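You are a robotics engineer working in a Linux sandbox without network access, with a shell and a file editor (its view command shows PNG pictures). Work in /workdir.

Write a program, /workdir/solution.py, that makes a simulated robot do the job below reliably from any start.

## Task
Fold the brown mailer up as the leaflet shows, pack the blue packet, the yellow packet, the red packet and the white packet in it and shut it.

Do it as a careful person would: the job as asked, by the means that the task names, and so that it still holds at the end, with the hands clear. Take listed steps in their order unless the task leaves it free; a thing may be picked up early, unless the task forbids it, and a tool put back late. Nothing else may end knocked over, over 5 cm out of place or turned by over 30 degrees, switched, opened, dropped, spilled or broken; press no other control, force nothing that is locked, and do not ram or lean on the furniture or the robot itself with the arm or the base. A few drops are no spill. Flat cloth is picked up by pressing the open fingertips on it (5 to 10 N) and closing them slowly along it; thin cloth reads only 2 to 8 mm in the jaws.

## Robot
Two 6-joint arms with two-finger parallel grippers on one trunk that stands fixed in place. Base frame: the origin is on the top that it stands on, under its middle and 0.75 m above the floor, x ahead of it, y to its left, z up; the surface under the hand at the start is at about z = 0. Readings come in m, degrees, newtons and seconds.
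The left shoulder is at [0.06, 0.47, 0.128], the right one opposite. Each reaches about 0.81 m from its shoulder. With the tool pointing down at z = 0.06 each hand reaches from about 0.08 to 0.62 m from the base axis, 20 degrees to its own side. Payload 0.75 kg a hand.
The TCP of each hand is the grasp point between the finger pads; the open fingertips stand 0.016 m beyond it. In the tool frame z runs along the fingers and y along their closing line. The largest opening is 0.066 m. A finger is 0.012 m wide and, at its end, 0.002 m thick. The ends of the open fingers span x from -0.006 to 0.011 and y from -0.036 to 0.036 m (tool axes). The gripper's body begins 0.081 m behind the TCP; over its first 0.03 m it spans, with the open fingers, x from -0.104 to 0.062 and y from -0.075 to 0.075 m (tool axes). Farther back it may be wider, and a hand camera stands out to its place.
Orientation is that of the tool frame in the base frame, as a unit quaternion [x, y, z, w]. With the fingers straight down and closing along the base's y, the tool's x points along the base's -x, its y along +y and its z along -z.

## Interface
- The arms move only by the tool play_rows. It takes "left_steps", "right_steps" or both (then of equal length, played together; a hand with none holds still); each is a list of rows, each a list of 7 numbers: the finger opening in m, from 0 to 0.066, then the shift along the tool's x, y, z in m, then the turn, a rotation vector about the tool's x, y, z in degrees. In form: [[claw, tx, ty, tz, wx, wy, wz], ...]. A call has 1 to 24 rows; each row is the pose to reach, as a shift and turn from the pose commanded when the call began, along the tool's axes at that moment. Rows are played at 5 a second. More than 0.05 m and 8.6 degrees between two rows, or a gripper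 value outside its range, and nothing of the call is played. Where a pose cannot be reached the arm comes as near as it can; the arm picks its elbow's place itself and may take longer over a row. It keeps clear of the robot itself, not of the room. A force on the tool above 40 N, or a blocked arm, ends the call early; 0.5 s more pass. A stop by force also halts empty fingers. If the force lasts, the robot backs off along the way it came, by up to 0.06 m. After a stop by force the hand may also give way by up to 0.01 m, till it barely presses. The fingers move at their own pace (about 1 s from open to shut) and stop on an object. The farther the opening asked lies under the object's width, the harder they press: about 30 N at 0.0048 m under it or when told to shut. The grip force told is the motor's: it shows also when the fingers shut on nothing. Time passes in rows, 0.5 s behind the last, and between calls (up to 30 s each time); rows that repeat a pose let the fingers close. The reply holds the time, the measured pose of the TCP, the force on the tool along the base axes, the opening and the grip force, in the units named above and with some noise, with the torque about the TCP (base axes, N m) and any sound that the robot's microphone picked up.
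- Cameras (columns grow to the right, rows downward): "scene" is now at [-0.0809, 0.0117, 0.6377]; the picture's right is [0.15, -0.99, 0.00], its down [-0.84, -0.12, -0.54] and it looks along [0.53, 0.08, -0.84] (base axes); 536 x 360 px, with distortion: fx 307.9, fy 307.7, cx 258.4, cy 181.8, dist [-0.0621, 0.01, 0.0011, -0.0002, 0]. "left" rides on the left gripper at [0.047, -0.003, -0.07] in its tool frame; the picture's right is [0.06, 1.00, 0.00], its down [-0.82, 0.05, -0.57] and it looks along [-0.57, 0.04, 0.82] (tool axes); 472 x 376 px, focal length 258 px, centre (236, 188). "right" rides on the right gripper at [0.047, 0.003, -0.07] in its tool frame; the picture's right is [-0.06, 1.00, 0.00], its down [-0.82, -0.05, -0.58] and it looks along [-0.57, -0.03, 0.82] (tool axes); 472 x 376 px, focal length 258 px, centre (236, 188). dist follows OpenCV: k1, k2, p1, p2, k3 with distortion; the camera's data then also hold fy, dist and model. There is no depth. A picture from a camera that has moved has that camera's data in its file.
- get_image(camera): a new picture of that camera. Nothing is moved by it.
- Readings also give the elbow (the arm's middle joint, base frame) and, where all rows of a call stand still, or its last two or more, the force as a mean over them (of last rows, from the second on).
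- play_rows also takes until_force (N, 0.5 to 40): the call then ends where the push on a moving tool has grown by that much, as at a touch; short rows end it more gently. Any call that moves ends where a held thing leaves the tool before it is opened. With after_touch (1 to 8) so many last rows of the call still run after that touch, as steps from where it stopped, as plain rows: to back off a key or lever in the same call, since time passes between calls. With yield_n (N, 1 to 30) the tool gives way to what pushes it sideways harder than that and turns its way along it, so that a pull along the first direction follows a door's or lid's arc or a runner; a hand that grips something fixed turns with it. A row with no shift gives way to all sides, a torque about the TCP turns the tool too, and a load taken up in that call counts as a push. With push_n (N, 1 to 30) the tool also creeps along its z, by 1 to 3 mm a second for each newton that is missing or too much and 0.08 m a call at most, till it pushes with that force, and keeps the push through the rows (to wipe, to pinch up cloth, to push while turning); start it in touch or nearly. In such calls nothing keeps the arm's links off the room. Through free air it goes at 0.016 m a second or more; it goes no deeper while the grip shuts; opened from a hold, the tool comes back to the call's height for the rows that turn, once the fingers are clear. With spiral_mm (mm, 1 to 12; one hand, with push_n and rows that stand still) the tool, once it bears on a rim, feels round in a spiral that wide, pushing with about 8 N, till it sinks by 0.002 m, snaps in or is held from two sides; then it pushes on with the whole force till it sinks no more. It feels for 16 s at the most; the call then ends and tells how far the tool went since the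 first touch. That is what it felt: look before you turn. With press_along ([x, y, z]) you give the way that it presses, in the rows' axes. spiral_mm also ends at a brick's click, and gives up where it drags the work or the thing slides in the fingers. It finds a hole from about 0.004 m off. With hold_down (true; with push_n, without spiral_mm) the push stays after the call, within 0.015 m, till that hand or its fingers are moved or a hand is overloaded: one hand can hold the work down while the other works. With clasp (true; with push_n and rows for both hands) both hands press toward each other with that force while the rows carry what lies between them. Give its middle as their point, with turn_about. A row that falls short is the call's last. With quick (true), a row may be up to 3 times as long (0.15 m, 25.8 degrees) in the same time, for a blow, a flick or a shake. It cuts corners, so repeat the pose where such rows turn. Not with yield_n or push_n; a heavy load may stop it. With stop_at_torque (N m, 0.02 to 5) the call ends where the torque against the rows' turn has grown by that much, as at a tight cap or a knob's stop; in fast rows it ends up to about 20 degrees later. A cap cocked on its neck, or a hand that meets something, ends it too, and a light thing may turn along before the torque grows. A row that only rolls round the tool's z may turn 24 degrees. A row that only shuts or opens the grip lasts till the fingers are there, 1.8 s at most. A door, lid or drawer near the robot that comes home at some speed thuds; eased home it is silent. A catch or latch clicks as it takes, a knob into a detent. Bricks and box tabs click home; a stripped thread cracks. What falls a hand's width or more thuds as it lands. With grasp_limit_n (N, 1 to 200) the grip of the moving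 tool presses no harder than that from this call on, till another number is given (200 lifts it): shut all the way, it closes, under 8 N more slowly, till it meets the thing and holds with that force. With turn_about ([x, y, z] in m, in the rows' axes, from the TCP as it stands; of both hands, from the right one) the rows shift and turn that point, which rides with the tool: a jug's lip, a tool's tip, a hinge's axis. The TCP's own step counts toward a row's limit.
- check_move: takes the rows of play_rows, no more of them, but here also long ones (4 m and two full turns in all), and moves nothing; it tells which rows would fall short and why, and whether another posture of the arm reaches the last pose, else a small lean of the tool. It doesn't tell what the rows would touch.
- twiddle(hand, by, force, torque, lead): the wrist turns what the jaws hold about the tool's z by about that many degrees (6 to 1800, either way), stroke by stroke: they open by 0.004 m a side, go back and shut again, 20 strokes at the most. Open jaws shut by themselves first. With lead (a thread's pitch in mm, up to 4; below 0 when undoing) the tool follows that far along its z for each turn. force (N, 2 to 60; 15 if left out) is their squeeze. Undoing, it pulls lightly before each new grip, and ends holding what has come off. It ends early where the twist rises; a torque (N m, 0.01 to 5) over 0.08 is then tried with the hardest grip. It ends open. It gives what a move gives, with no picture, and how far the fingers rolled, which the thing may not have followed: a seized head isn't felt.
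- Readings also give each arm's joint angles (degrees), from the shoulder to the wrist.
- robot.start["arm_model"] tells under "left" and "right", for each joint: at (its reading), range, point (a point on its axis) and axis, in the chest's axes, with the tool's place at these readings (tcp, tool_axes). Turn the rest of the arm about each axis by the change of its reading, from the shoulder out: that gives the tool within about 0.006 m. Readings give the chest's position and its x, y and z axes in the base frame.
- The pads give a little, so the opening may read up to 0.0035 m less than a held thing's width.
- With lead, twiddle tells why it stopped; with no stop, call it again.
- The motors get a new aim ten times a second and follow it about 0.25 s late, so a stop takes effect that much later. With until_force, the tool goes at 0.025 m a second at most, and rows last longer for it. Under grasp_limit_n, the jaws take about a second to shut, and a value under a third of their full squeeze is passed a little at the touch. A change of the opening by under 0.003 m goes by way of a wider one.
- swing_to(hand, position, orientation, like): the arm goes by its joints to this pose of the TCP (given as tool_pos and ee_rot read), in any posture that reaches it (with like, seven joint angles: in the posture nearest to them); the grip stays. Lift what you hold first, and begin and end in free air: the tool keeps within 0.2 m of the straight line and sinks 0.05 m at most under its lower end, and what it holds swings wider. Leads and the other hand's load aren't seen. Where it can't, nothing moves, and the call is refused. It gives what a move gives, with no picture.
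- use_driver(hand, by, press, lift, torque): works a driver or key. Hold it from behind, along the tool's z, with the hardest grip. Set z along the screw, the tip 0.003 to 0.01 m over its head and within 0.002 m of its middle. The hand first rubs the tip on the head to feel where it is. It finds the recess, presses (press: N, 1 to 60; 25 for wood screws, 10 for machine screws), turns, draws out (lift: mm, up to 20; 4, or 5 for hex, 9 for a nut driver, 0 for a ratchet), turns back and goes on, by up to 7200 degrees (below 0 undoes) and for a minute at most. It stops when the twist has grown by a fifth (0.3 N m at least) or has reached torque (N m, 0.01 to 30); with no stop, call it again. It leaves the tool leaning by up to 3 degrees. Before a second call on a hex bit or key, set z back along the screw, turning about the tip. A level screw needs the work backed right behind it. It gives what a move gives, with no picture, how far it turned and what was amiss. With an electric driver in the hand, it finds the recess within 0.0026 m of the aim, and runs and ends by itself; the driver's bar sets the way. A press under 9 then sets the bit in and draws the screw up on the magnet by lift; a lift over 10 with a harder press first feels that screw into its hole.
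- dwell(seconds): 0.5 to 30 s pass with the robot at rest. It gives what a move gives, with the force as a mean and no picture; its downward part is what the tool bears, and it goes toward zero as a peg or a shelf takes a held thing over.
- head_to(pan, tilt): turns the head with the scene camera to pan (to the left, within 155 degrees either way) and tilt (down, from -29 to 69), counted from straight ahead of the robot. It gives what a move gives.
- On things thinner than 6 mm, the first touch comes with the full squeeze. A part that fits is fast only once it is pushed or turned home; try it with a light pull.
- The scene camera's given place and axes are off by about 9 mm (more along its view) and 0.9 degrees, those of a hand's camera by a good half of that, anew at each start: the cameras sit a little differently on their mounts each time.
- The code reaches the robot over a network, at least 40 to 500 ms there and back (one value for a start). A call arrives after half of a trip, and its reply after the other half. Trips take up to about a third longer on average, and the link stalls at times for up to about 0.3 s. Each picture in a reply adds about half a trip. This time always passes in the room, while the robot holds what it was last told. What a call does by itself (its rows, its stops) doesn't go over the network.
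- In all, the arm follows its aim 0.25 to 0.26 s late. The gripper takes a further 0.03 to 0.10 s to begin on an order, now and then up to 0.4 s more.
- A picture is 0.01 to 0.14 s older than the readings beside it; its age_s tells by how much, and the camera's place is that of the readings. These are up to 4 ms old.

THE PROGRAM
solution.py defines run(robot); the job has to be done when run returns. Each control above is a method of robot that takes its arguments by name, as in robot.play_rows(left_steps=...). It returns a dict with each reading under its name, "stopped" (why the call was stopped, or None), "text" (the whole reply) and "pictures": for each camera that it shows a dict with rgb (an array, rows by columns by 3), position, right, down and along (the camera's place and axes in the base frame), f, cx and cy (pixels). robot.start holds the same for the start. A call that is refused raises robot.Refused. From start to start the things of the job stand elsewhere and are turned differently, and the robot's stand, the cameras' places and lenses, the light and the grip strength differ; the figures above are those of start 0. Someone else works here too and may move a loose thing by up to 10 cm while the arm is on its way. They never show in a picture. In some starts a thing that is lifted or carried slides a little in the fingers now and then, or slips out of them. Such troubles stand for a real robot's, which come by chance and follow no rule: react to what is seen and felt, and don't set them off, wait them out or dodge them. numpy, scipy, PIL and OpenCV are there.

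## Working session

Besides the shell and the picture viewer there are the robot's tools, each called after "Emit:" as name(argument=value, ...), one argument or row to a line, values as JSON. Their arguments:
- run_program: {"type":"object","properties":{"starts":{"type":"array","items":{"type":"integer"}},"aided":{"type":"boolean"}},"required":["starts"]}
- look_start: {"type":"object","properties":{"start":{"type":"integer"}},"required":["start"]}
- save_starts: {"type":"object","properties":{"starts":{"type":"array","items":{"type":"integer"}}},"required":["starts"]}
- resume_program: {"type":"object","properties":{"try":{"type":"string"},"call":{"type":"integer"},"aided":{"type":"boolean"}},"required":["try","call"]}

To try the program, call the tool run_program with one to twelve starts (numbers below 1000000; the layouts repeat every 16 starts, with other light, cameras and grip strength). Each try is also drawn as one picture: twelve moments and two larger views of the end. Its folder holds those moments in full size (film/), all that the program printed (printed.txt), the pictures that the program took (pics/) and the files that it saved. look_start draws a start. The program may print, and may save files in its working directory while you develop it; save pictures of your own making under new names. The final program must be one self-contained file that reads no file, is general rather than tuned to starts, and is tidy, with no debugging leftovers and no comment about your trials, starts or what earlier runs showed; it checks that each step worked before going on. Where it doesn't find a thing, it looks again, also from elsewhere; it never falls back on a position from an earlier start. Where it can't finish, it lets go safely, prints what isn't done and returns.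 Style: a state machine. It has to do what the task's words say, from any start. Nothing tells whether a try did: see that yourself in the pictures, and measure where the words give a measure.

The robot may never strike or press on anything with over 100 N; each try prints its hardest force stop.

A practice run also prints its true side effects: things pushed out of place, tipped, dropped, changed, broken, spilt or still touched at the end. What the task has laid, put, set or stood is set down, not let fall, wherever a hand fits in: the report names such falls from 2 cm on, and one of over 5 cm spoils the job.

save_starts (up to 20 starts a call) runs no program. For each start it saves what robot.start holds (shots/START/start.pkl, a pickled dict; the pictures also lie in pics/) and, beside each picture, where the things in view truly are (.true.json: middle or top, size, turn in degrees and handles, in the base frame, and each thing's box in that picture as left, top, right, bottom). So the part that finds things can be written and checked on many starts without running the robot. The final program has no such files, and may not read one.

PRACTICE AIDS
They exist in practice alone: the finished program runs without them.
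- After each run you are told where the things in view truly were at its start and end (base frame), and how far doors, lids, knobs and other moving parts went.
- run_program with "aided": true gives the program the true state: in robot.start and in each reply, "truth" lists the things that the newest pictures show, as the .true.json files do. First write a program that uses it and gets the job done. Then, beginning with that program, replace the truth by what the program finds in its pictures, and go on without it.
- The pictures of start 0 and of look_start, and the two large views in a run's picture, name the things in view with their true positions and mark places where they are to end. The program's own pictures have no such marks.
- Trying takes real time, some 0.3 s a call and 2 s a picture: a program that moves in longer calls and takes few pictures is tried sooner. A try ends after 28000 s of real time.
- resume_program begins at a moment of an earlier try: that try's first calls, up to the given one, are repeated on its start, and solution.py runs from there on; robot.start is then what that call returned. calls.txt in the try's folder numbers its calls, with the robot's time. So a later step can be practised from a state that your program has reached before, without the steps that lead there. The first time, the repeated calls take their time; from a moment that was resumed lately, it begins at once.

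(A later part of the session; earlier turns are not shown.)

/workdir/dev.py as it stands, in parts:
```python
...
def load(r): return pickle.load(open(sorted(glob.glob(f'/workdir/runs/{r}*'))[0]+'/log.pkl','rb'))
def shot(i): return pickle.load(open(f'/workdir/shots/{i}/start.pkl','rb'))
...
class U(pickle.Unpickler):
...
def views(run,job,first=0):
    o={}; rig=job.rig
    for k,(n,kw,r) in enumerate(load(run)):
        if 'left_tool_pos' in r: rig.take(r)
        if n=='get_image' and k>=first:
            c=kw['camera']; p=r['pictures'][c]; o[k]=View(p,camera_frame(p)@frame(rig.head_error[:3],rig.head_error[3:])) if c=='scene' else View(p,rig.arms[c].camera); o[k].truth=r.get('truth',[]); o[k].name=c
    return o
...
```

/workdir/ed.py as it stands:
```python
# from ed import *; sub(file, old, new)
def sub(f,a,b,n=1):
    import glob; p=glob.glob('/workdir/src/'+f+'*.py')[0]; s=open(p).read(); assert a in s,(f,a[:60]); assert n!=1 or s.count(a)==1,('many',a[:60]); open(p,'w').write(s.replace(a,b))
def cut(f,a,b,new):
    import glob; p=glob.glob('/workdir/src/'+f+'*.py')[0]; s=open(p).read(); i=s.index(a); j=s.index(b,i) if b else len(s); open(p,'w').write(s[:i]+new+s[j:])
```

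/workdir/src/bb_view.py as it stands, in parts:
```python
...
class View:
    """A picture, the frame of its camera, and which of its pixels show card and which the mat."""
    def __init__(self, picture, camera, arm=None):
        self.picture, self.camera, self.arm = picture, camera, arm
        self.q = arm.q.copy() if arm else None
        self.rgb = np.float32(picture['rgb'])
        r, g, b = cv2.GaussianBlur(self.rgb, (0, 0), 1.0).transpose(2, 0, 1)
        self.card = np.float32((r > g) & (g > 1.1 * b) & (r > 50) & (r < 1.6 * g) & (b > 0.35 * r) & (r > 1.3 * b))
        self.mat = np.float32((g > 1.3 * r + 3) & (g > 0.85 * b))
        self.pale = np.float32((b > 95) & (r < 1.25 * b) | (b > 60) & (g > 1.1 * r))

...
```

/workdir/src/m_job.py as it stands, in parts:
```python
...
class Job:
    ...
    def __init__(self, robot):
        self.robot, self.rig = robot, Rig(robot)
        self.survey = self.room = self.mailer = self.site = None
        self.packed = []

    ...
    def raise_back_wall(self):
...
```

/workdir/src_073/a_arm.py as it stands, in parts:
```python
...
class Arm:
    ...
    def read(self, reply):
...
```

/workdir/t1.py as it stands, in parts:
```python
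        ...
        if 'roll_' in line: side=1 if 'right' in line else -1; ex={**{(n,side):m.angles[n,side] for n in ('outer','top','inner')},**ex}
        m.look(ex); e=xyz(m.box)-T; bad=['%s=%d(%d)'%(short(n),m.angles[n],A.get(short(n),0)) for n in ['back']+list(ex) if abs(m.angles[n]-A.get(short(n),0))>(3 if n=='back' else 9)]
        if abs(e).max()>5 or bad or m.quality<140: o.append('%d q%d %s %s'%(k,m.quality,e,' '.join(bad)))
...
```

```bash
cd /workdir && cat src/bc_track.py src/bd_table.py && cat dev.py && cat src/y_dev.py
```

```text
# ---------------------------------------------------------------- the mailer while it is folded

CREASES = list(PANELS)[1:]
CLOSED_EDGES = {'floor': (0, 1, 2, 3), 'back': (1, 3), 'lid': (0, 1, 2, 3), 'outer': (1, 3), 'top': (0, 1, 2, 3)}


def kind(name):
    return name if isinstance(name, str) else name[0]


def panel_edges():
    """Points round all panels: the panel's number, place, direction, outward normal, and whether the card is cut there."""
    rows = []
    for number, (name, panel) in enumerate(PANELS.items()):
        corners = np.array([(x, y, CARD / 2) for x, y in panel.outline])
        sense = np.sign(cv2.contourArea(np.float32(panel.outline), oriented=True))
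        for k, ends in enumerate(zip(corners, np.roll(corners, -1, 0))):
            cut = k not in CLOSED_EDGES.get(kind(name), (4,) if name == 'front' else (len(corners) - 1,))
            rows += [(number, p, t, sense * np.cross(t, Z), cut and abs(p[0]) != 104) for p, t in zip(*along_edges(ends))]
    return [np.array(column) for column in zip(*rows)]


def panel_bounds():
    """Each panel as the space between lines in 16 directions."""
    directions = np.array([(cos(a), sin(a)) for a in np.arange(0, 360, 22.5)])
    return directions, np.array([(panel.outline @ directions.T).max(0) for panel in PANELS.values()])


RIM_PANEL, RIM_POINTS, RIM_TANGENTS, RIM_OUTWARD, RIM_CUT = panel_edges()
BOUND_DIRECTIONS, BOUNDS = panel_bounds()


def state_frames(state):
    return np.array(list(panel_frames(flat(*state[:3]), dict(zip(CREASES, state[3:]))).values()))


def placed(frames, points):
    return np.einsum('nij,nj->ni', frames[:, :3, :3], points) + frames[:, :3, 3]


def crossings(frames, eye, points):
    """Where the sight lines to the points meet each panel: 1 is at the point, infinity nowhere."""
    back = inv(frames)
    start = (back[:, :3, :3] @ eye + back[:, :3, 3])[:, None]
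    rays = (points - eye) @ back[:, :3, :3].transpose(0, 2, 1)
    t = (CARD / 2 - start[..., 2]) / (rays[..., 2] + 1e-9)
    hits = start[..., :2] + t[..., None] * rays[..., :2]
    return np.where(np.all(hits @ BOUND_DIRECTIONS.T <= BOUNDS[:, None], -1), t, np.inf)


class Sight:
    """Compares a scene picture with states of the mailer: x, y, yaw and the angles of its creases.

    The evidence is its outline against the background and, where card lies before card, the flutes in cut edges."""

    def __init__(self, view, hidden):
        self.view = view
        self.shown = np.array([name not in hidden for name in PANELS])[RIM_PANEL]
        self.tone = cv2.GaussianBlur(view.card - np.maximum(view.mat, view.pale), (0, 0), 1)
        self.warmth = cv2.GaussianBlur(view.rgb[..., 0] - view.rgb[..., 2], (0, 0), 0.7)
        light = np.log(view.rgb[..., :2].sum(2) + 30)
        detail = np.abs(cv2.GaussianBlur(light, (0, 0), 0.6) - cv2.GaussianBlur(light, (0, 0), 1.4))
        within = cv2.erode(cv2.morphologyEx(view.card, cv2.MORPH_CLOSE, np.ones((5, 5))), np.ones((5, 5)))
        detail = cv2.GaussianBlur(detail, (0, 0), 1.0)
        self.detail = detail / np.median(detail[within > 0]) * within
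        self.flutes = np.clip((self.detail - 4) / 3, -1, 1) * within

    def edges(self, state):
        """Model points, their pixels and normals, and which of them are outline and which inner cut edges."""
        view, frames = self.view, state_frames(state)
        own, eye = frames[RIM_PANEL], view.camera[:3, 3]
        points = placed(own, RIM_POINTS)
        aside = unit(np.cross(placed(own, RIM_POINTS + RIM_TANGENTS) - points, points - eye))
        outward = placed(own, RIM_POINTS + RIM_OUTWARD) - points
        aside *= np.where(np.sum(aside * outward, 1) < 0, -1, 1)[:, None]
        local = RIM_POINTS + np.outer(np.sign(np.sum(aside * own[:, :3, 2], 1)), Z * CARD / 2)
        others = np.arange(len(frames))[:, None] != RIM_PANEL
        outline = self.shown.copy()
        for gap in (6, 3, 0.3):
            covered = np.isfinite(crossings(frames, eye, (placed(own, local) + gap * aside)[outline]))
            outline[outline] = ~(covered & others[:, outline]).any(0)
        inner = self.shown & RIM_CUT & ~outline & (np.sum(outward * unit(eye - points), 1) > 0.3)
        inner[inner] = (crossings(frames, eye, points[inner]) > 0.995).all(0)
        local[inner] = RIM_POINTS[inner]
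        points = placed(own, local)
        pixels = view.project(points)
        return local, pixels, unit(view.project(points + aside) - pixels), outline, inner

    def score(self, state, shifts=np.zeros((1, 2))):
        _, pixels, normals, outline, inner = self.edges(state)
        within, without = (sample(self.tone, (pixels + side * 2.2 * normals)[outline] + shifts[:, None]) for side in (-1, 1))
        fits = np.maximum(within, 0) * np.maximum(-without, 0) + np.minimum(within, 0) - np.maximum(without, 0)
        return fits.sum(1) + (sample(self.flutes, pixels + shifts[:, None]) * inner).sum(1)

    def search_place(self, state, reach, leans):
        """Tries other places and turns, each with the back wall leaning by so much more or less."""
        shifts = np.array(list(itertools.product(np.arange(-reach, reach + 1, 2.0 if reach < 20 else 3.0), repeat=2)))
        turned = [state + np.r_[0, 0, turn, [change * (name == 'back') for name in CREASES]]
                  for turn in np.arange(-reach, reach + 1, 4) / 2 for change in leans]
        scores = np.array([self.score(s, shifts) for s in turned])
        k, j = np.unravel_index(scores.argmax(), scores.shape)
        middle = np.r_[state[:2], 50]
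        scale = self.view.project(middle + np.array([X, Y])) - self.view.project(middle)
        return np.r_[state[:2] + shifts[j] @ np.linalg.inv(scale), turned[k][2:]]

    def search_angle(self, state, name, angles):
        """Takes another angle for the crease only if that fits clearly better."""
        k = 3 + CREASES.index(name)
        tried = [np.r_[state[:k], a, state[k + 1:]] for a in np.r_[state[k], angles]]
        return max(tried, key=lambda s: self.score(s)[0] - min(abs(s[k] - state[k]) / 5, 4))

    def refine(self, state, spread):
        prior = state
        for reach in (6, 3, 2):
            local, pixels, normals, outline, inner = self.edges(state)
            n = normals[:, None]
            line = pixels[:, None] + np.arange(-reach, reach + .1, .25)[:, None] * n
            drop = sample(self.warmth, line - n) - sample(self.warmth, line + n)
            drop *= (sample(self.tone, line - 2.5 * n) > .3) * (sample(self.tone, line + 3 * n) < -.5) * outline[:, None]
            detail = sample(self.detail, line)
            strength = drop / 3 + detail * (inner & (detail.min(1) > 0))[:, None]
            found = strength.max(1) > 4
            targets = line[np.arange(len(line)), strength.argmax(1)][found]
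            weights = np.where(outline, 1, 0.4)[found]

            def errors(s):
                e = np.sum((self.view.project(placed(state_frames(s)[RIM_PANEL[found]], local[found])) - targets) * normals[found], 1)
                return np.r_[weights * e / np.sqrt(1 + (e / reach * 3) ** 2), (s - prior) / spread]

            state = least_squares(errors, state, method='lm', max_nfev=4 * len(state), ftol=1e-3).x
        return state


LOCKED = {'front ear': 89.6, 'back ear': 89.6, 'outer': 89.6, 'top': 85, 'inner': 95}


class Mailer:
    """Where the mailer is and how far it is folded, kept up to date from scene pictures."""

    def __init__(self, rig, place):
        self.rig, self.box = rig, place
        self.angles, self.fixed = dict.fromkeys(CREASES, 0.0), set()

    @property
    def hinge(self):
        return lid_frame(self.angles['back'], self.angles['lid'])

    def lock(self, side):
        angles = {'front': 86, **{(part, side): angle for part, angle in LOCKED.items()}}
        self.angles.update(angles)
        self.fixed.update(angles)

    @property
    def state(self):
        return np.r_[self.box[:2, 3], heading(self.box[:3, 0]), list(self.angles.values())]

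    def sight(self, view):
        return Sight(view, [name for name in self.fixed if kind(name) in ('front ear', 'back ear', 'inner')])

    def inspect(self, view, expected):
        """Measures some creases in a hand camera's picture, where the scene camera cannot tell them."""
        self.angles.update(expected)
        sight, state = self.sight(view), self.state
        for name in list(expected) * 2:
            state = sight.search_angle(state, name, np.arange(-10, 112, 3))
        state = sight.refine(state, np.r_[3, 3, 1, [0.1 if name in self.fixed else 4 for name in CREASES]])
        self.angles.update({name: state[3 + CREASES.index(name)] for name in expected})

    def look(self, expected=()):
        """Measures the mailer anew. Creases with an expected angle have been worked on and may be anywhere."""
        self.angles.update(expected)
        sight, before = self.sight(self.rig.look('scene')), self.state
        leans = (0,) if self.fixed or self.angles['back'] < 8 else (-12, -8, -4, 0, 4, 8)
        found = []
        for state, handicap in ((before, 0), (sight.search_place(before, 60, (0,)), 12)):
            for _ in range(2):
                state = sight.search_place(state, 8, leans)
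                for name in expected:
                    state = sight.search_angle(state, name, np.arange(-20, 112, 3 if name == 'back' else 6))
            spread = [0.1 if name in self.fixed else 4 if abs(a) > 8 or name in expected else 0.4 for name, a in zip(CREASES, state[3:])]
            state = sight.refine(state, np.r_[30, 30, 10, spread])
            found.append((sight.score(state)[0] - handicap, state))
        score, state = max(found, key=lambda entry: entry[0])
        self.quality = score
        if score < 70:
            raise Trouble('the mailer cannot be made out')
        self.box, self.angles = flat(*state[:3]), dict(zip(CREASES, state[3:]))
        return self.box

    def recheck(self, *names):
        return self.look({name: self.angles[name] for name in names})


# ---------------------------------------------------------------- the table

COLOURS = ('blue', 'yellow', 'red', 'white')
PACKET, LABEL = np.array([65, 42, 16.]), np.array([59, 36, 16.])
CELL = 3.0
GROUND = np.stack(np.meshgrid(np.arange(-30, 720, CELL), np.arange(-390, 720, CELL), [0.], indexing='ij'), -1)[:, :, 0]


def plan_of(view, image, height=0):
    """The image as it would look from straight above if all in it lay at that height."""
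    points = GROUND + Z * height
    ahead = unit(points - view.camera[:3, 3]) @ view.camera[:3, 2] > 0.6
    return sample(image, view.project(points)) * ahead


def cell_of(point):
    return tuple(np.clip(np.int32(np.round((point[:2] - GROUND[0, 0, :2]) / CELL)), 0, np.array(GROUND.shape[:2]) - 1))


def rectangle(size):
    return np.array([(1, -1, 2), (1, 1, 2), (-1, 1, 2), (-1, -1, 2), (1, -1, 2)]) * size / 2


def grown(mask, distance):
    return cv2.distanceTransform(np.uint8(~mask), cv2.DIST_L2, 5) * CELL <= distance


def bare_mat(view):
    """Where nothing lies on the mat, not even a thing of its own hue."""
    green = cv2.GaussianBlur(view.rgb[..., 1], (0, 0), 0.7)
    usual = cv2.GaussianBlur(green * view.mat, (0, 0), 20) / (cv2.GaussianBlur(view.mat, (0, 0), 20) + 1e-6)
    return plan_of(view, view.mat * (green < 1.35 * usual)) > 0.6


def packet_colour(view, place):
    """The colour of the rim and the sides, judged against the white of the label."""
    def colours(*sizes):
        return sample(view.rgb, view.project(at(place, np.vstack([along_edges(rectangle(size), 2)[0] for size in sizes])))) + 8

    r, g, b = (colours(PACKET - (2, 2, 0), PACKET - (0, 0, 7)) / np.percentile(colours(LABEL - (14, 14, 0)), 75, axis=0)).T
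    tints = {'blue': b - np.maximum(r, g), 'red': r - 1.2 * g, 'yellow': g - np.abs(r - g) - 1.1 * b}
    strengths = {'white': 0.05, **{colour: np.percentile(tint, 75) for colour, tint in tints.items()}}
    return max(strengths, key=strengths.get)


def fit_packet(view, place, colour):
    """Fits the edges of the label, or of all of the white packet. Returns the place and how well it fits, up to 1."""
    points, tangents = along_edges(rectangle(PACKET if colour == 'white' else LABEL), 3, 4)
    outward = np.cross(tangents, Z)
    if colour == 'white':
        points[np.sum((at(inv(place), view.camera[:3, 3]) - points) * outward, 1) > 0, 2] = 0
    light = np.log(cv2.morphologyEx(cv2.GaussianBlur(view.rgb.min(2), (0, 0), 0.6), cv2.MORPH_CLOSE, np.ones((3, 3))) + 30)
    scale = view.picture['f'] / np.linalg.norm(view.camera[:3, 3] - place[:3, 3])
    for reach in np.array([8, 4, 3]) * scale + 1:
        pixels, normals = view.normals(at(place, points), tangents @ place[:3, :3].T, outward @ place[:3, :3].T)
        n = normals[:, None]
        line = pixels[:, None] + np.linspace(-reach, reach, 41)[:, None] * n
        drop = sample(light, line - max(scale, .7) * n) - sample(light, line + max(scale, .7) * n)
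        found = drop.max(1) > 0.13
        if found.mean() < 0.5:
            return place, 0
        match = Match(points[found], line[np.arange(len(line)), drop.argmax(1)][found], normals[found])
        fit = least_squares(lambda a: np.r_[misfit(view, match, inv(place @ flat(*a[:3])) @ view.camera) + a[3], a / (30, 30, 30, 2)],
                            np.zeros(4), loss='cauchy', f_scale=reach / 4)
        place = place @ flat(*fit.x[:3])
    oversize = max(abs(fit.x[3] - 0.5) - 0.6 - scale, 0) / scale
    return place, np.sum(np.abs(fit.fun[:-4]) < 1.2 * scale + .3) / len(points) - oversize / 5


def find_packets(view, guesses=()):
    """The places of the packets in view, by colour; guesses are further places to try."""
    rgb = cv2.GaussianBlur(view.rgb, (0, 0), 0.7)
    white = np.float32((rgb.min(2) > 75) & (rgb.min(2) > 0.66 * rgb.max(2)))
    plan = cv2.morphologyEx(plan_of(view, white, PACKET[2]), cv2.MORPH_CLOSE, np.ones((5, 5)))
    around, yaws, scores = GROUND[:41, :41] - GROUND[20, 20], np.arange(0, 180, 10), []
    for yaw in yaws:
        beyond = (np.abs(at(rot(Z, -yaw), around)) - LABEL / 2)[..., :2].max(2)
        label, ring = beyond < -1, (beyond > 4) & (beyond < 16)
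        scores.append(cv2.filter2D(plan, -1, np.float32(label / label.sum() - ring / ring.sum())))
    scores, candidates, found = np.array(scores), list(guesses), []
    while scores.max() > 0.4 and len(candidates) < 18:
        k, i, j = np.unravel_index(scores.argmax(), scores.shape)
        candidates.append(flat(*GROUND[i, j, :2], yaws[k]))
        scores[:, np.linalg.norm(GROUND - GROUND[i, j], axis=2) < 38] = 0
    for place in candidates:
        colour = packet_colour(view, fit_packet(view, place, None)[0])
        starts = (0, 0, 0), (0, 0, -20), (0, 0, 20), (0, 0, 90), (-11, 0, 0), (11, 0, 0), (0, -9, 0), (0, 9, 0)
        place, share = max((fit_packet(view, place @ flat(*start), colour) for start in starts), key=lambda fit: fit[1])
        found.append((share, colour, place))
    DEBUG[:] = found
    return {colour: place for share, colour, place in sorted(found, key=lambda entry: entry[0]) if share > (0.77 if colour == 'white' else 0.7)}
DEBUG = []

LEAFLET = np.array([420, 193, 265.])


class Room:
    """What the hands must keep off: the wall behind the table, the leaflet's stand and the robot's own pole."""

    def __init__(self, view):
        mat = plan_of(view, view.mat)
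        self.wall = np.percentile(np.max(GROUND[..., 0] * (mat > .5), 0), 85) + 8
        tone = cv2.GaussianBlur(np.where(view.mat, -1, view.pale), (0, 0), 1.5)
        points, tangents = along_edges(np.array([(-.5, -.25, .5), (-.5, -.5, 0), (.2, -.5, 0)]) * LEAFLET, 12)
        outward = np.cross(tangents, unit(np.array([0, -LEAFLET[2], LEAFLET[1] / 2])))
        spots, best = np.array(list(itertools.product(range(400, 650, 5), range(-250, 100, 5), [0])))[:, None], -np.inf
        for yaw in range(-110, -69, 2):
            within, without = (sample(tone, view.project(at(rot(Z, yaw), points + band * outward) + spots)) for band in (-7, 7))
            scores = np.minimum(within, -without).mean(1)
            if scores.max() > best:
                best, self.leaflet = scores.max(), frame(spots[scores.argmax(), 0], Z * yaw)

    def clearance(self, points):
        u, v, z = np.abs(at(inv(self.leaflet), points)).T
        leaflet = np.maximum(u - LEAFLET[0] / 2, v - LEAFLET[1] / 2 * (1 - z / LEAFLET[2]))
        return min(leaflet.min(), self.wall - points[:, 0].max(), np.hypot(*points[:, :2].T).min() - 42)
import glob,pickle
exec(''.join(open(f).read() for f in sorted(glob.glob('/workdir/src/[a-x]*.py'))))
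np.set_printoptions(suppress=True,precision=1,linewidth=200)
def load(r): return pickle.load(open(sorted(glob.glob(f'/workdir/runs/{r}*'))[0]+'/log.pkl','rb'))
def shot(i): return pickle.load(open(f'/workdir/shots/{i}/start.pkl','rb'))
class Fake:
    def __init__(s,start): s.start=start
class U(pickle.Unpickler):
    def persistent_load(s,i): return None if i=='r' else globals()[i]
def state(p): return U(open(f'/workdir/runs/{p}.st','rb')).load()[0]
def xyz(T): return np.r_[T[:2,3],heading(T[:3,0])]
def views(run,job,first=0):
    o={}; rig=job.rig
    for k,(n,kw,r) in enumerate(load(run)):
        if 'left_tool_pos' in r: rig.take(r)
        if n=='get_image' and k>=first:
            c=kw['camera']; p=r['pictures'][c]; o[k]=View(p,camera_frame(p)@frame(rig.head_error[:3],rig.head_error[3:])) if c=='scene' else View(p,rig.arms[c].camera); o[k].truth=r.get('truth',[]); o[k].name=c
    return o
def truth_upto(run,k):
    g={}; s=open('/workdir/src/y_dev.py').read(); exec(s[s.index('def true_angles'):s.index('def angles')]+s[s.index('def short'):s.index('def xyz')],globals())
    return {a:b for n,kw,r in load(run)[:k+1] for a,b in true_angles(r).items()}
def draw(v,box,angles,names=None,scale=1):
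    im=cv2.resize(np.uint8(v.rgb),None,fx=scale,fy=scale); F=panel_frames(box,angles)
    for n,p in PANELS.items():
        if names is None or n in names: cv2.polylines(im,[np.int32((v.project(at(F[n],[(x,y,1.5) for x,y in p.outline]))+.5)*scale)],True,(255,0,0),1)
    return im


import pickle, sys, os, traceback
np.set_printoptions(suppress=True, precision=1, linewidth=200)
class Logged:
    def __init__(s, robot):
        s._r = robot; s.start = s.last = robot.start; s.Refused = robot.Refused; s.log = [('start', {}, robot.start)]; s.said = s.extra = 0
        if 'left' not in s.start.get('pictures', {}) or 'left_tool_pos' not in s.start:
            s.extra = 4; s.start = dict(robot.dwell(seconds=0.5)); s.start['pictures'] = {c: robot.get_image(camera=c)['pictures'][c] for c in ('left', 'right', 'scene')}
    def __getattr__(s, n):
        def f(**kw):
            r = getattr(s._r, n)(**kw); s.log.append((n, kw, r)); s.last = r
            if r.get('stopped'): print('STOP', len(s.log) - 1, r['stopped'])
            for w in ('out of reach', 'click', 'thud'):
                if w in r['text'] and n != 'check_move' and s.said < 8: s.said += w == 'out of reach'; print('TEXT', len(s.log) - 1, [l[:200] for l in r['text'].split('\n') if w in l])
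            return r
        return f
    def save(s): pickle.dump(s.log, open('log.pkl', 'wb'))
SHOWN = {}
TRUE = {}
def true_angles(r):
    o = {}; T = r.get('truth', []); M = [t for t in T if t['name'] == 'brown mailer']
    for t in T:
        if M and t['name'].endswith(' ear'):
            ax = np.array(t['axis']); end = 1 if 'back' in t['name'] else -1; ax *= -end * (1 if 'right' in t['name'] else -1)
            o['bw' if end > 0 else 'fw'] = round(heading((end * ax @ rot(Z, M[0]['yaw'])[:3, 1], ax[2])))
    for t in T:
        if 'now' in t and 'mailer' in t['name']: o[''.join(w[0] for w in t['name'].split()[2:])] = t['now']
    return o
def angles(r):
    o = ['M%d,%d,%d/%d/%d' % (*[round(1000 * c) for c in t['centre']], t['yaw'], t['tilt']) for t in r.get('truth', []) if t['name'] == 'brown mailer']
    if o == SHOWN.get('M'): o = []
    elif o: SHOWN['M'] = list(o)
    for k, v in sorted(true_angles(r).items()):
        if abs(v - SHOWN.get(k, 0)) > 0.9: SHOWN[k] = v; o.append('%s=%.0f' % (k, v))
    return ' '.join(o)
def show(rig, tag, *arms):
    print(len(rig.robot.log) - 1, tag, *['%s e%.0f,%.0f,%.0f F%.0f,%.0f,%.0f w%.1f' % (a.hand[0], *a.tip - a.goal[:3, 3], *a.force, a.width) for a in arms], angles(rig.robot.last))
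import inspect, time
STATES = 'find_things spread_blank clear_work_area raise_back_wall raise_front_wall fold_ears roll_right_wall roll_left_wall pack fold_left_wing fold_tuck_flap fold_right_wing shut_lid'.split()
class Halt(Exception): pass
def short(n): return {'front': 'fw', 'back': 'bw', 'lid': 'l', 'flap': 'tf'}[n] if isinstance(n, str) else ' rl'[n[1]] + {'front ear': 'fe', 'back ear': 'be', 'outer': 'ow', 'top': 'wt', 'inner': 'iw', 'wing': 'lw'}[n[0]]
def xyz(T): return np.r_[T[:2, 3], heading(T[:3, 0])]
def true_thing(robot, name):
    for n, kw, r in robot.log[::-1]:
        for t in r.get('truth', []):
            if t['name'] == name: return flat(1000 * t['centre'][0], 1000 * t['centre'][1], t['yaw'])
class P(pickle.Pickler):
    def persistent_id(s, o): return 'r' if isinstance(o, Logged) else o.__name__ if isinstance(o, type) and globals().get(o.__name__) is o and o.__name__ not in ('Counter',) else None
class U(pickle.Unpickler):
    def persistent_load(s, i): return s.robot if i == 'r' else globals()[i]
def instrument(L, until):
    play, look = Rig.play, Mailer.look
    def play2(rig, paths, *a, **k):
        try: play(rig, paths, *a, **k)
        finally:
            f = sys._getframe(1); names = []
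            while f and len(names) < 4: names.append(f.f_code.co_name); f = f.f_back
            names = [n for n in names if n != 'move']; show(rig, ' .' + '<'.join(names[:2] if names[0] in ('travel', 'withdraw', '__init__', 'carry', 'hover') else names[:1]), *paths)
    def look2(m, *a, **k):
        try: return look(m, *a, **k)
        finally:
            T, A = true_thing(L, "brown mailer"), {k: v for n, kw, r in L.log for k, v in true_angles(r).items()}
            print(len(L.log) - 1, 'LOOK', sys._getframe(1).f_code.co_name, 'q%d' % getattr(m, 'quality', 0), '%d,%d,%d' % tuple(xyz(m.box)), '' if T is None else 'err %.1f,%.1f,%.1f' % tuple(wrap(xyz(m.box) - xyz(T))),
                  *['%s=%.0f' % (short(n), v) + ('(%.0f)' % A[short(n)] if short(n) in A else '') for n, v in m.angles.items() if (abs(v - A.get(short(n), v)) > (2 if n in ('back', 'lid') else 7) if A else abs(v) > 5 and n not in m.fixed)])
    insp = Mailer.inspect
    def insp2(m, view, expected):
        insp(m, view, expected); A = {k: v for n, kw, r in L.log for k, v in true_angles(r).items()}
        print(len(L.log) - 1, 'INSPECT', *['%s=%.0f(%.0f)' % (short(n), m.angles[n], A.get(short(n), -1)) for n in expected])
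    Rig.play, Mailer.look, Mailer.inspect = play2, look2, insp2
    for name in STATES:
        def wrapped(job, name=name, f=getattr(Job, name), count=Counter()):
            call = len(L.log) - 1 + L.extra; count[name] += 1; tag = name + (str(count[name]) if count[name] > 1 else '')
            P(open(tag + '.st', 'wb')).dump((job, call)); SHOWN.clear(); print(len(L.log) - 1, 'STATE', tag, 'call', call, angles(L.last))
            if name == until: raise Halt
            return f(job)
        wrapped.__name__ = name; setattr(Job, name, wrapped)
def run(robot):
    L = Logged(robot); sys.stdout = open('out.txt', 'w', buffering=1); instrument(L, UNTIL)
    try:
        if RESUME:
            u = U(open('/workdir/runs/' + RESUME + '.st', 'rb')); u.robot = L; job, call = u.load(); L.extra += call
            job.find_things = getattr(job, RESUME.split('/')[1].rstrip('0123456789'))
        else: job = Job(L)
        main(job) if 'main' in globals() else job.run()
    except Halt: pass
    except Exception as e: print('EXC', repr(e), [(f.name, f.lineno) for f in traceback.extract_tb(e.__traceback__)][1:])
    finally:
        SHOWN.clear(); B = true_thing(L, 'brown mailer')
        print('END', angles(L.last), *['%s %d,%d,%d' % (c[0], *xyz(inv(B) @ true_thing(L, c + ' packet'))) for c in COLOURS if B is not None and true_thing(L, c + ' packet') is not None]); L.save()
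RESUME = UNTIL = None
```

```bash
cd /workdir && python3 - <<'E'
from ed import *
sub('m_','self.packed = []','self.packed = {}')
sub('bb_'," | (b > 60) & (g > 1.1 * r))",")")
E
grep -n "self.pale" src/bb_view.py; sed -i 's/^        m.look(ex); e=/        try: m.look(ex)\n        except Trouble: o.append("FAIL")\n        e=/' t1.py; (python3 t1.py 1 13 > t1a.txt &  python3 t1.py 4 11 > t1b.txt; wait); cat t1a.txt t1b.txt
```

```text
23:        self.pale = np.float32((b > 95) & (r < 1.25 * b))
1
  197
  s
  187 q132 [-0.1 -1.3 -0.2] 
  194 q134 [-0.3 -1.2 -1.1] 
  277 q189 [ 6.5 -0.7 -0. ] bw=66(60)
  []
  []
  [('y', 1.0, -34.0, 32.0)]
  [('b', 1.0, 39.0, -20.0), ('y', 1.0, -34.0, 32.0)]
  [('b', 1.0, 39.0, -20.0), ('y', 1.0, -34.0, 32.0)]
  [('b', 1.0, 39.0, -20.0), ('y', 1.0, -34.0, 35.0), ('r', 1.0, -36.0, -18.0)]
  465 q158 [-0.4 -0.9 -0.3] tf=48(57)
  466 q176 [-0.3 -1.  -0.3] tf=46(57)
  469 q143 [-0.9 -1.5 -0.5] tf=46(57)
  480 q163 [-0.5 -0.5 -0.8] tf=47(57)
13
  157
  s
  295 q198 [8.  1.4 0.1] bw=65(59)
  348 q178 [ 0.7  0.4 -0.4] low=41(88)
  []
  [('r', 1.0, 40.0, 33.0)]
  [('r', 1.0, 40.0, 33.0), ('y', 1.0, -35.0, 34.0)]
  [('r', 1.0, 41.0, 36.0), ('y', 1.0, -35.0, 34.0)]
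  [('r', 1.0, 41.0, 36.0), ('y', 1.0, -35.0, 34.0)]
  [('r', 1.0, 41.0, 36.0), ('y', 1.0, -35.0, 34.0), ('b', 1.0, -40.0, -19.0)]
  485 q208 [ 0.1  0.2 -0.5] tf=47(58)
4
  199
  s
  191 q86 [-3.9 -0.1 -0.1] 
  FAIL
  201 q48 [-3.9 -9.1  0.9] 
  FAIL
  208 q43 [ -3.9 -10.1   0.9] 
  222 q148 [-4.4 -0.7 -0.4] fw=65(76)
  264 q116 [-4.6 -0.6  0.3] 
  293 q70 [ 4.5 -1.1 -0.5] bw=65(56)
  299 q114 [-3.7 -0.7 -0.1] 
  306 q139 [-3.4 -0.7  0. ] 
  313 q134 [-3.4 -1.   0. ] 
  315 q139 [-3.4 -1.3  0.1] 
  332 q124 [-3.9 -1.1  0.4] 
  335 q90 [-4.  -0.7  0.6] 
  341 q78 [-4.1 -0.8  0.5] 
  345 q79 [-4.   0.9  0. ] 
  360 q119 [-3.7  0.   0.2] 
  []
  388 q118 [-3.9  0.2  0.4] 
  []
  416 q118 [-4.2 -0.6 -0.5] 
  [('y', 1.0, -36.0, 35.0)]
  442 q128 [-3.5 -0.5  0.4] 
  [('r', 1.0, 35.0, -18.0), ('y', 1.0, -36.0, 35.0)]
  467 q135 [-3.6 -0.7  0.3] 
  [('r', 1.0, 35.0, -18.0), ('y', 1.0, -36.0, 35.0)]
  [('r', 1.0, 35.0, -17.0), ('y', 1.0, -36.0, 35.0), ('b', 1.0, -37.0, -17.0)]
  488 q112 [-4.1  0.9 -0.5] rlw=10(0)
  499 q152 [-3.3  0.   0. ] rlw=21(0)
  500 q152 [-3.2 -0.1 -0. ] rlw=20(0)
  503 q109 [-4.3  1.  -0.4] rlw=19(0)
  515 q141 [-3.5 -0.1 -0.3] rlw=19(0)
  516 q143 [-3.5  0.1 -0.3] tf=46(55)
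  519 q94 [-3.4 -0.6 -0.1] 
  531 q129 [-3.6  0.2  0.4] 
  535 q118 [-3.5  0.2  0.4] Traceback (most recent call last):
  File "/workdir/t1.py", line 3, in <module>
    run='073_start%d'%s; j,first=U(open('runs/%s/raise_back_wall.st'%run,'rb')).load(); V=views(run,j,first); m=j.mailer; LOG=load(run); truth_upto(run,0); A={}; last=0; o=[]; t=time.time(); prev={}
                                   ~~~~^^^^^^^^^^^^^^^^^^^^^^^^^^^^^^^^^^^^^^^
FileNotFoundError: [Errno 2] No such file or directory: 'runs/073_start11/raise_back_wall.st'
```

```bash
cd /workdir && grep LOOK runs/073_start4/out.txt | sed -n 1,14p; cat > t2.py <<'E'
exec(open('dev.py').read())
run='073_start4'; j,first=U(open('runs/%s/raise_back_wall.st'%run,'rb')).load(); V=views(run,j,first)
rows=[]
for k in (201,341):
    v=V[k]; m=np.stack([v.card,v.mat,v.pale],-1)*255
    rows.append(np.hstack([v.rgb,m]))
cv2.imwrite('v.png',np.uint8(np.vstack(rows))[...,::-1])
E
python3 t2.py; diff src_073/bb_view.py src/bb_view.py; diff src_073/bc_track.py src/bc_track.py | head -70
```

```text
103 LOOK spread_blank q177 230,370,-91 err -2.9,0.4,-0.2
150 LOOK raise_back_wall q185 121,194,-70 err -3.6,-0.2,0.3
158 LOOK raise_back_wall q147 123,196,-69 err -2.2,-0.9,0.7
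184 LOOK raise_back_wall q167 116,194,-65 err -3.5,-1.0,-0.1
185 LOOK raise_front_wall q168 116,194,-65 err -3.5,-0.8,-0.2
189 LOOK carry_mailer q157 116,193,-64 err -2.9,-0.3,0.0
191 LOOK carry_mailer q117 249,118,-81 err -2.4,0.9,-0.2 fw=-8(0) rlw=47(0) llw=9(1)
201 LOOK raise_front_wall q98 250,126,-81 err -1.7,-0.2,0.5 fw=-7(-0) l=-2(0) tf=-8(1) rfe=69(59) rlw=47(0) lfe=16(1)
208 LOOK raise_front_wall q93 250,127,-81 err -1.8,-0.0,0.6 fw=-8(0) l=-2(0) tf=-8(1) rfe=69(59) rlw=48(0) lfe=16(1)
222 LOOK raise_front_wall q151 252,127,-79 err -4.8,-0.4,-0.4 l=-2(0) tf=-8(1) rlw=48(0)
223 LOOK fold_ears q151 252,127,-79 err -4.8,-0.3,-0.4 l=-2(0) tf=-8(1) rlw=48(0)
227 LOOK carry_mailer q148 251,127,-79 err -4.5,0.5,-0.2 l=-2(0) rlw=47(0)
229 LOOK carry_mailer q155 239,80,-89 err -4.6,-0.5,0.3 rlw=47(0)
233 LOOK fold_ears q159 239,80,-89 err -4.7,-0.5,0.3 rlw=46(0)
97,99c97,101
<     def search_place(self, state, reach):
<         shifts = np.array(list(itertools.product(np.arange(-reach, reach + 1, 2.0), repeat=2)))
<         turned = [np.r_[state[:2], state[2] + turn, state[3:]] for turn in np.arange(-reach, reach + 1, 4) / 2]
---
>     def search_place(self, state, reach, leans):
>         """Tries other places and turns, each with the back wall leaning by so much more or less."""
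>         shifts = np.array(list(itertools.product(np.arange(-reach, reach + 1, 2.0 if reach < 20 else 3.0), repeat=2)))
>         turned = [state + np.r_[0, 0, turn, [change * (name == 'back') for name in CREASES]]
>                   for turn in np.arange(-reach, reach + 1, 4) / 2 for change in leans]
153c155,171
<     def look(self, expected=(), view=None):
---
>     @property
>     def state(self):
>         return np.r_[self.box[:2, 3], heading(self.box[:3, 0]), list(self.angles.values())]
> 
>     def sight(self, view):
>         return Sight(view, [name for name in self.fixed if kind(name) in ('front ear', 'back ear', 'inner')])
> 
>     def inspect(self, view, expected):
>         """Measures some creases in a hand camera's picture, where the scene camera cannot tell them."""
>         self.angles.update(expected)
>         sight, state = self.sight(view), self.state
>         for name in list(expected) * 2:
>             state = sight.search_angle(state, name, np.arange(-10, 112, 3))
>         state = sight.refine(state, np.r_[3, 3, 1, [0.1 if name in self.fixed else 4 for name in CREASES]])
>         self.angles.update({name: state[3 + CREASES.index(name)] for name in expected})
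> 
>     def look(self, expected=()):
156,160c174,177
<         sight = Sight(view or self.rig.look('scene'), [name for name in self.fixed if kind(name) in ('front ear', 'back ear', 'inner')])
<         before = np.r_[self.box[:2, 3], heading(self.box[:3, 0]), list(self.angles.values())]
<         best = (-np.inf, before)
<         for reach, names, enough in ((8, list(expected), 130), (40, [name for name in CREASES if name not in self.fixed], 60)):
<             state = before
---
>         sight, before = self.sight(self.rig.look('scene')), self.state
>         leans = (0,) if self.fixed or self.angles['back'] < 8 else (-12, -8, -4, 0, 4, 8)
>         found = []
>         for state, handicap in ((before, 0), (sight.search_place(before, 60, (0,)), 12)):
162,165c179,181
<                 state = sight.search_place(state, reach)
<                 for name in names:
<                     state = sight.search_angle(state, name, np.arange(-20, 112, 3 if name in ('back', 'lid') else 6))
<                 state = sight.search_angle(state, 'back', state[3 + CREASES.index('back')] + np.arange(-16, 17, 2))
---
>                 state = sight.search_place(state, 8, leans)
>                 for name in expected:
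>                     state = sight.search_angle(state, name, np.arange(-20, 112, 3 if name == 'back' else 6))
168,173c184,193
<             best = max(best, (sight.score(state)[0], state), key=lambda entry: entry[0])
<             if best[0] > enough:
<                 self.box, self.angles = flat(*best[1][:3]), dict(zip(CREASES, best[1][3:]))
<                 self.quality = best[0]
<                 return self.box
<         raise Trouble('the mailer cannot be made out')
---
>             found.append((sight.score(state)[0] - handicap, state))
>         score, state = max(found, key=lambda entry: entry[0])
>         self.quality = score
>         if score < 70:
>             raise Trouble('the mailer cannot be made out')
>         self.box, self.angles = flat(*state[:3]), dict(zip(CREASES, state[3:]))
>         return self.box
> 
>     def recheck(self, *names):
>         return self.look({name: self.angles[name] for name in names})
```

View /workdir/v.png

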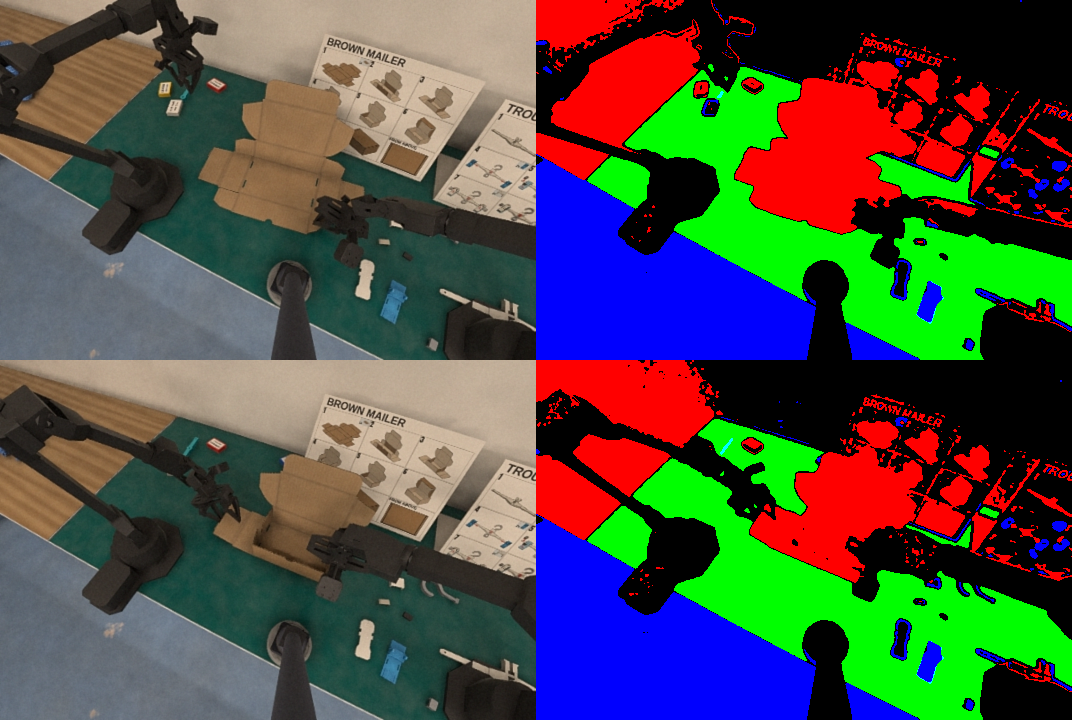

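```bash
cd /workdir && cat > t2.py <<'E'
exec(open('dev.py').read()); import os
np.set_printoptions(precision=2)
def stats(v):
    rgb=cv2.GaussianBlur(v.rgb,(0,0),1)
    matc=cv2.morphologyEx(v.mat,cv2.MORPH_OPEN,np.ones((5,5)))
    hull=np.zeros_like(matc); cv2.fillConvexPoly(hull,cv2.convexHull(cv2.findNonZero(np.uint8(matc))),1)
    c=np.median(rgb[cv2.erode(v.card*hull,np.ones((9,9)))>0],0); m=np.median(rgb[matc>0],0)
    L=rgb.min(2); w=np.median(rgb[L>np.percentile(L,99)],0)
    return 'card %3d %s mat %3d %s white %3d %s  card/white %s'%(c[1],(c/c[1])[::2],m[1],(m/m[1])[::2],w[1],(w/w[1])[::2],(c/w/(c/w)[1])[::2])
for s in sorted(map(int,os.listdir('shots')))[:17]:
    p=shot(s)['pictures']['scene']; print(s,stats(View(p,np.eye(4))))
run='073_start4'; j,first=U(open('runs/%s/raise_back_wall.st'%run,'rb')).load(); V=views(run,j,0)
for c,n in (('scene',8),('left',5),('right',4)):
    for k in [k for k in V if V[k].name==c][::n]:
        try: print(k,c,stats(V[k]))
        except Exception as e: pass
E
python3 t2.py 2>/dev/null; grep -n "View(" src/[a-x]*.py
```

```text
0 card 109 [1.17 0.72] mat  70 [0.41 0.92] white 218 [0.99 0.93]  card/white [1.18 0.77]
1 card 101 [1.21 0.71] mat  62 [0.41 0.91] white 171 [1.03 0.92]  card/white [1.18 0.78]
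2 card 131 [1.12 0.77] mat  82 [0.41 0.98] white 225 [0.97 0.98]  card/white [1.15 0.78]
3 card  99 [1.26 0.71] mat  64 [0.43 0.9 ] white 173 [1.06 0.91]  card/white [1.18 0.78]
4 card 104 [1.32 0.68] mat  70 [0.47 0.86] white 189 [1.12 0.87]  card/white [1.18 0.78]
5 card 136 [1.2  0.74] mat  86 [0.44 0.94] white 227 [1.03 0.94]  card/white [1.17 0.78]
6 card 107 [1.25 0.71] mat  65 [0.43 0.9 ] white 181 [1.05 0.91]  card/white [1.18 0.78]
7 card  94 [1.23 0.72] mat  60 [0.41 0.93] white 168 [1.04 0.93]  card/white [1.19 0.78]
8 card 104 [1.21 0.74] mat  66 [0.45 0.95] white 181 [1.03 0.95]  card/white [1.18 0.78]
9 card 108 [1.22 0.76] mat  64 [0.43 0.97] white 174 [1.03 0.97]  card/white [1.18 0.79]
10 card 152 [1.14 0.76] mat  94 [0.43 0.97] white 240 [0.99 0.97]  card/white [1.16 0.79]
11 card 119 [1.22 0.72] mat  77 [0.46 0.93] white 233 [1.03 0.94]  card/white [1.18 0.77]
12 card 129 [1.26 0.7 ] mat  79 [0.47 0.9 ] white 211 [1.07 0.91]  card/white [1.17 0.78]
13 card 118 [1.21 0.74] mat  77 [0.43 0.94] white 206 [1.02 0.94]  card/white [1.18 0.78]
14 card 114 [1.2  0.75] mat  71 [0.42 0.96] white 190 [1.02 0.96]  card/white [1.18 0.78]
15 card 103 [1.21 0.71] mat  63 [0.44 0.91] white 186 [1.03 0.92]  card/white [1.18 0.78]
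16 card 143 [1.26 0.71] mat  93 [0.49 0.9 ] white 239 [1.06 0.92]  card/white [1.19 0.77]
6 scene card 104 [1.33 0.67] mat  71 [0.47 0.86] white 187 [1.12 0.87]  card/white [1.19 0.77]
71 scene card 104 [1.33 0.67] mat  71 [0.47 0.86] white 187 [1.12 0.87]  card/white [1.19 0.77]
148 scene card 110 [1.32 0.68] mat  70 [0.48 0.86] white 187 [1.12 0.87]  card/white [1.18 0.78]
208 scene card  99 [1.33 0.67] mat  70 [0.46 0.86] white 186 [1.12 0.87]  card/white [1.19 0.77]
256 scene card 105 [1.33 0.68] mat  69 [0.47 0.86] white 183 [1.12 0.87]  card/white [1.19 0.78]
313 scene card  96 [1.34 0.67] mat  69 [0.47 0.86] white 183 [1.12 0.87]  card/white [1.2  0.77]
362 scene card 102 [1.33 0.68] mat  70 [0.47 0.86] white 184 [1.12 0.87]  card/white [1.19 0.78]
398 scene card 104 [1.33 0.67] mat  70 [0.47 0.86] white 183 [1.12 0.87]  card/white [1.19 0.78]
446 scene card 105 [1.32 0.67] mat  69 [0.47 0.86] white 185 [1.12 0.87]  card/white [1.18 0.78]
499 scene card 104 [1.33 0.68] mat  69 [0.47 0.86] white 183 [1.12 0.87]  card/white [1.19 0.78]
535 scene card  94 [1.35 0.67] mat  69 [0.47 0.86] white 185 [1.12 0.87]  card/white [1.2  0.77]
9 left card  95 [1.26 0.7 ] mat  61 [0.51 0.9 ] white 162 [1.06 0.9 ]  card/white [1.18 0.77]
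19 left card  98 [1.26 0.7 ] mat  66 [0.59 0.89] white 192 [1.06 0.91]  card/white [1.19 0.77]
122 left card  97 [1.25 0.7 ] mat  61 [0.49 0.9 ] white 168 [1.06 0.9 ]  card/white [1.18 0.77]
132 left card  92 [1.27 0.69] mat  63 [0.51 0.9 ] white 179 [1.06 0.91]  card/white [1.19 0.77]
22 right card 105 [1.23 0.7 ] mat  71 [0.47 0.9 ] white 200 [1.05 0.91]  card/white [1.18 0.77]
30 right card 101 [1.23 0.7 ] mat  66 [0.49 0.89] white 185 [1.05 0.91]  card/white [1.17 0.78]
139 right card  99 [1.23 0.7 ] mat  67 [0.48 0.9 ] white 112 [1.22 0.72]  card/white [1.01 0.98]
242 right card  93 [1.24 0.7 ] mat  62 [0.49 0.9 ] white 170 [1.03 0.91]  card/white [1.2  0.77]
src/a_arm.py:303:            return View(picture, camera_frame(picture) @ frame(self.head_error[:3], self.head_error[3:]))
src/a_arm.py:305:        return View(picture, arm.camera, arm)
src/bb_view.py:118:    local = View(view.picture, inv(place) @ view.camera)
src/bb_view.py:157:    view = View(views[0].picture, mount)
```

```bash
cd /workdir && sed -n 196,315p src/a_arm.py; grep -n "def survey_arms" -A32 src/c_moves.py
```

```text
            raise Trouble(f'the {self.hand} hand cannot reach {np.round(pose[:3, 3])}')
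        leans, rolls = [], []
        for T, joints in ((self.goal, self.goal_q), (pose, q)):
            leans.append(unit(np.cross(T[:3, 2], Z)) * np.degrees(np.arccos(np.clip(-T[2, 2], -1, 1))))
            near = joints[0] - joints[3] - joints[5]
            rolls.append(near + wrap(heading(-(frame(turn=-leans[-1]) @ T)[:3, 0]) - near))
        points, leans, rolls = (np.linspace(*ends, 5) for ends in ((self.goal[:3, 3], pose[:3, 3]), leans, rolls))
        outward = (points - SHOULDER[self.hand]) * (1, 1, 0)
        radii = np.linalg.norm(outward, axis=1, keepdims=True)
        points += unit(outward) * np.maximum(min(*radii[0], *radii[-1], 200) - radii, 0)
        return [frame(point, tilt) @ lean(roll, 0) for point, tilt, roll in zip(points, leans, rolls)][1:]

    def subdivide(self, steps, stride, twist):
        """The path through the steps, cut into rows."""
        rows, last = [], Step(self.goal, self.gap, self.push)
        for step in steps:
            step = step if isinstance(step, Step) else Step(step)
            pace = OPEN if step.pose is None or np.array_equal(step.pose, last.pose) else 14
            step = Step(last.pose if step.pose is None else step.pose,
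                        last.gap if step.gap is None else step.gap, np.array(step.push, float))
            n = max(rows_between(last.pose, step.pose, stride, twist),
                    abs(step.gap - last.gap) / pace, np.linalg.norm(step.push - last.push) / 8)
            for t in np.linspace(0, 1, int(np.ceil(n)) + 1)[1:]:
                rows.append(Step(blend(last.pose, step.pose, t), last.gap + (step.gap - last.gap) * t,
                                 last.push + (step.push - last.push) * t))
            last = step
        return rows

    def aim(self, step):
        """The pose to tell the robot so that the fingertips truly get to the step."""
        q = self.joints_for(step.pose)
        if q is None:
            raise Trouble(f'the {self.hand} hand cannot reach {np.round(step.pose[:3, 3])}')
        self.way = np.clip(self.way + (q - self.goal_q) / 0.1, -1, 1)
        self.goal, self.gap, self.push, self.goal_q = *step, q
        strain = joint_axes(self.hand, q)[1] @ step.push / STIFFNESS
        return forward(self.hand, q - droop(self.hand, q, self.way) + strain)

    def row(self, aim, gap):
        tcp = frame(-Z * TCP_TO_TIP)
        change = inv(self.told @ tcp) @ aim @ tcp
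        return [float(v) for v in (np.clip(gap, 0, OPEN) / 1000, *change[:3, 3] / 1000, *turn_of(change))]


def camera_frame(picture):
    T = frame(1000 * np.array(picture['position']))
    T[:3, :3] = Rotation.from_matrix(np.column_stack([picture[k] for k in ('right', 'down', 'along')])).as_matrix()
    return T


class Rig:
    """The robot, driven in true fingertip poses."""

    def __init__(self, robot):
        self.robot = robot
        self.left, self.right = (Arm(h, robot.start) for h in HANDS)
        self.arms = {'left': self.left, 'right': self.right}
        self.head_error = np.zeros(6)
        self.heard = ''

    def take(self, reply):
        for arm in self.arms.values():
            arm.read(reply)
        self.heard += reply['text']

    def swing(self, arm, pose=None):
        """Goes to the pose by the joints, which also ends any doubt about what the robot was told."""
        if pose is not None:
            arm.told = arm.aim(Step(pose, arm.gap, np.zeros(3)))
        self.take(self.robot.swing_to(hand=arm.hand, position=(at(arm.told, -Z * TCP_TO_TIP) / 1000).tolist(),
                                      orientation=Rotation.from_matrix(arm.told[:3, :3]).as_quat().tolist()))

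    def move(self, arm, *steps, **options):
        return self.play({arm: steps}, **options)

    def play(self, paths, speed=130, twist=6.0, carrying=False, **options):
        """Moves the arms along their paths together."""
        steps = [arm.subdivide(path, speed / 5, twist) for arm, path in paths.items()]
        rows, last = [], [arm.told for arm in paths]
        for k in range(max(map(len, steps))):
            now = [path[min(k, len(path) - 1)] for path in steps]
            aims = [arm.aim(step) for arm, step in zip(paths, now)]
            parts = max(rows_between(a, b, 46, 8.4) for a, b in zip(last, aims))
            rows += [[(blend(a, b, (i + 1) / parts), step.gap) for a, b, step in zip(last, aims, now)] for i in range(parts)]
            last = aims
        while rows:
            call = dict(zip(paths, zip(*rows[:24])))
            reply = self.robot.play_rows(**{arm.hand + '_steps': [arm.row(*r) for r in call[arm]] for arm in paths}, **options)
            self.take(reply)
            trouble = reply['stopped'] or 'out of reach' in reply['text'] and 'a pose was out of reach'
            slip = re.search(r'row (\d+).*left the tool', trouble or '')
            if trouble and (carrying or not slip):
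                for arm in paths:
                    arm.resync()
                for arm in self.arms.values():
                    self.swing(arm, arm.pose if arm in paths else None)
                raise Trouble(trouble)
            done = min(int(slip[1]) if slip else 24, len(rows))
            for arm, (aim, _) in zip(paths, rows[done - 1]):
                arm.told = aim
            for arm in self.arms.values() if slip else ():
                self.swing(arm)
            rows = rows[done:]

    def look(self, camera):
        picture = self.robot.get_image(camera=camera)['pictures'][camera]
        if camera == 'scene':
            return View(picture, camera_frame(picture) @ frame(self.head_error[:3], self.head_error[3:]))
        arm = self.arms[camera]
        return View(picture, arm.camera, arm)


def lean(azimuth, tilt, roll=0):
    """Fingers pointing down, then tilted toward the azimuth; with no roll they close along a level line."""
    return rot(Z, azimuth) @ rot(Y, 180 - tilt) @ rot(Z, roll)


def grip(point, turn, across=0):
    """The pose that has the point at the fingertips, so far along their closing line."""
    return frame(point) @ turn @ frame((-3, -across, 0))
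101:def survey_arms(rig, survey):
102-    """Calibrates the arms by pictures of the flat blank from several sides."""
103-    for hand, arm in rig.arms.items():
104-        views = []
105-        for point, *turn in SURVEY_POSES[hand]:
106-            travel(rig, arm, grip(point, lean(*turn)), OPEN)
107-            views.append(rig.look(hand))
108-            if survey.add(views[-1], 60 if survey.count(arm) < 2 else 0) and survey.count(arm) < 4:
109-                survey.solve()
110-        survey.fingers[hand] = views[0], match_fingers(views, arm.mount, arm.width)
111-        travel(rig, arm, REST[hand])
112-        require(survey.count(arm) >= 3, f'the {hand} hand did not see enough of the blank')
113-    require(survey.solve() < 1, 'the pictures of the blank do not agree')
```

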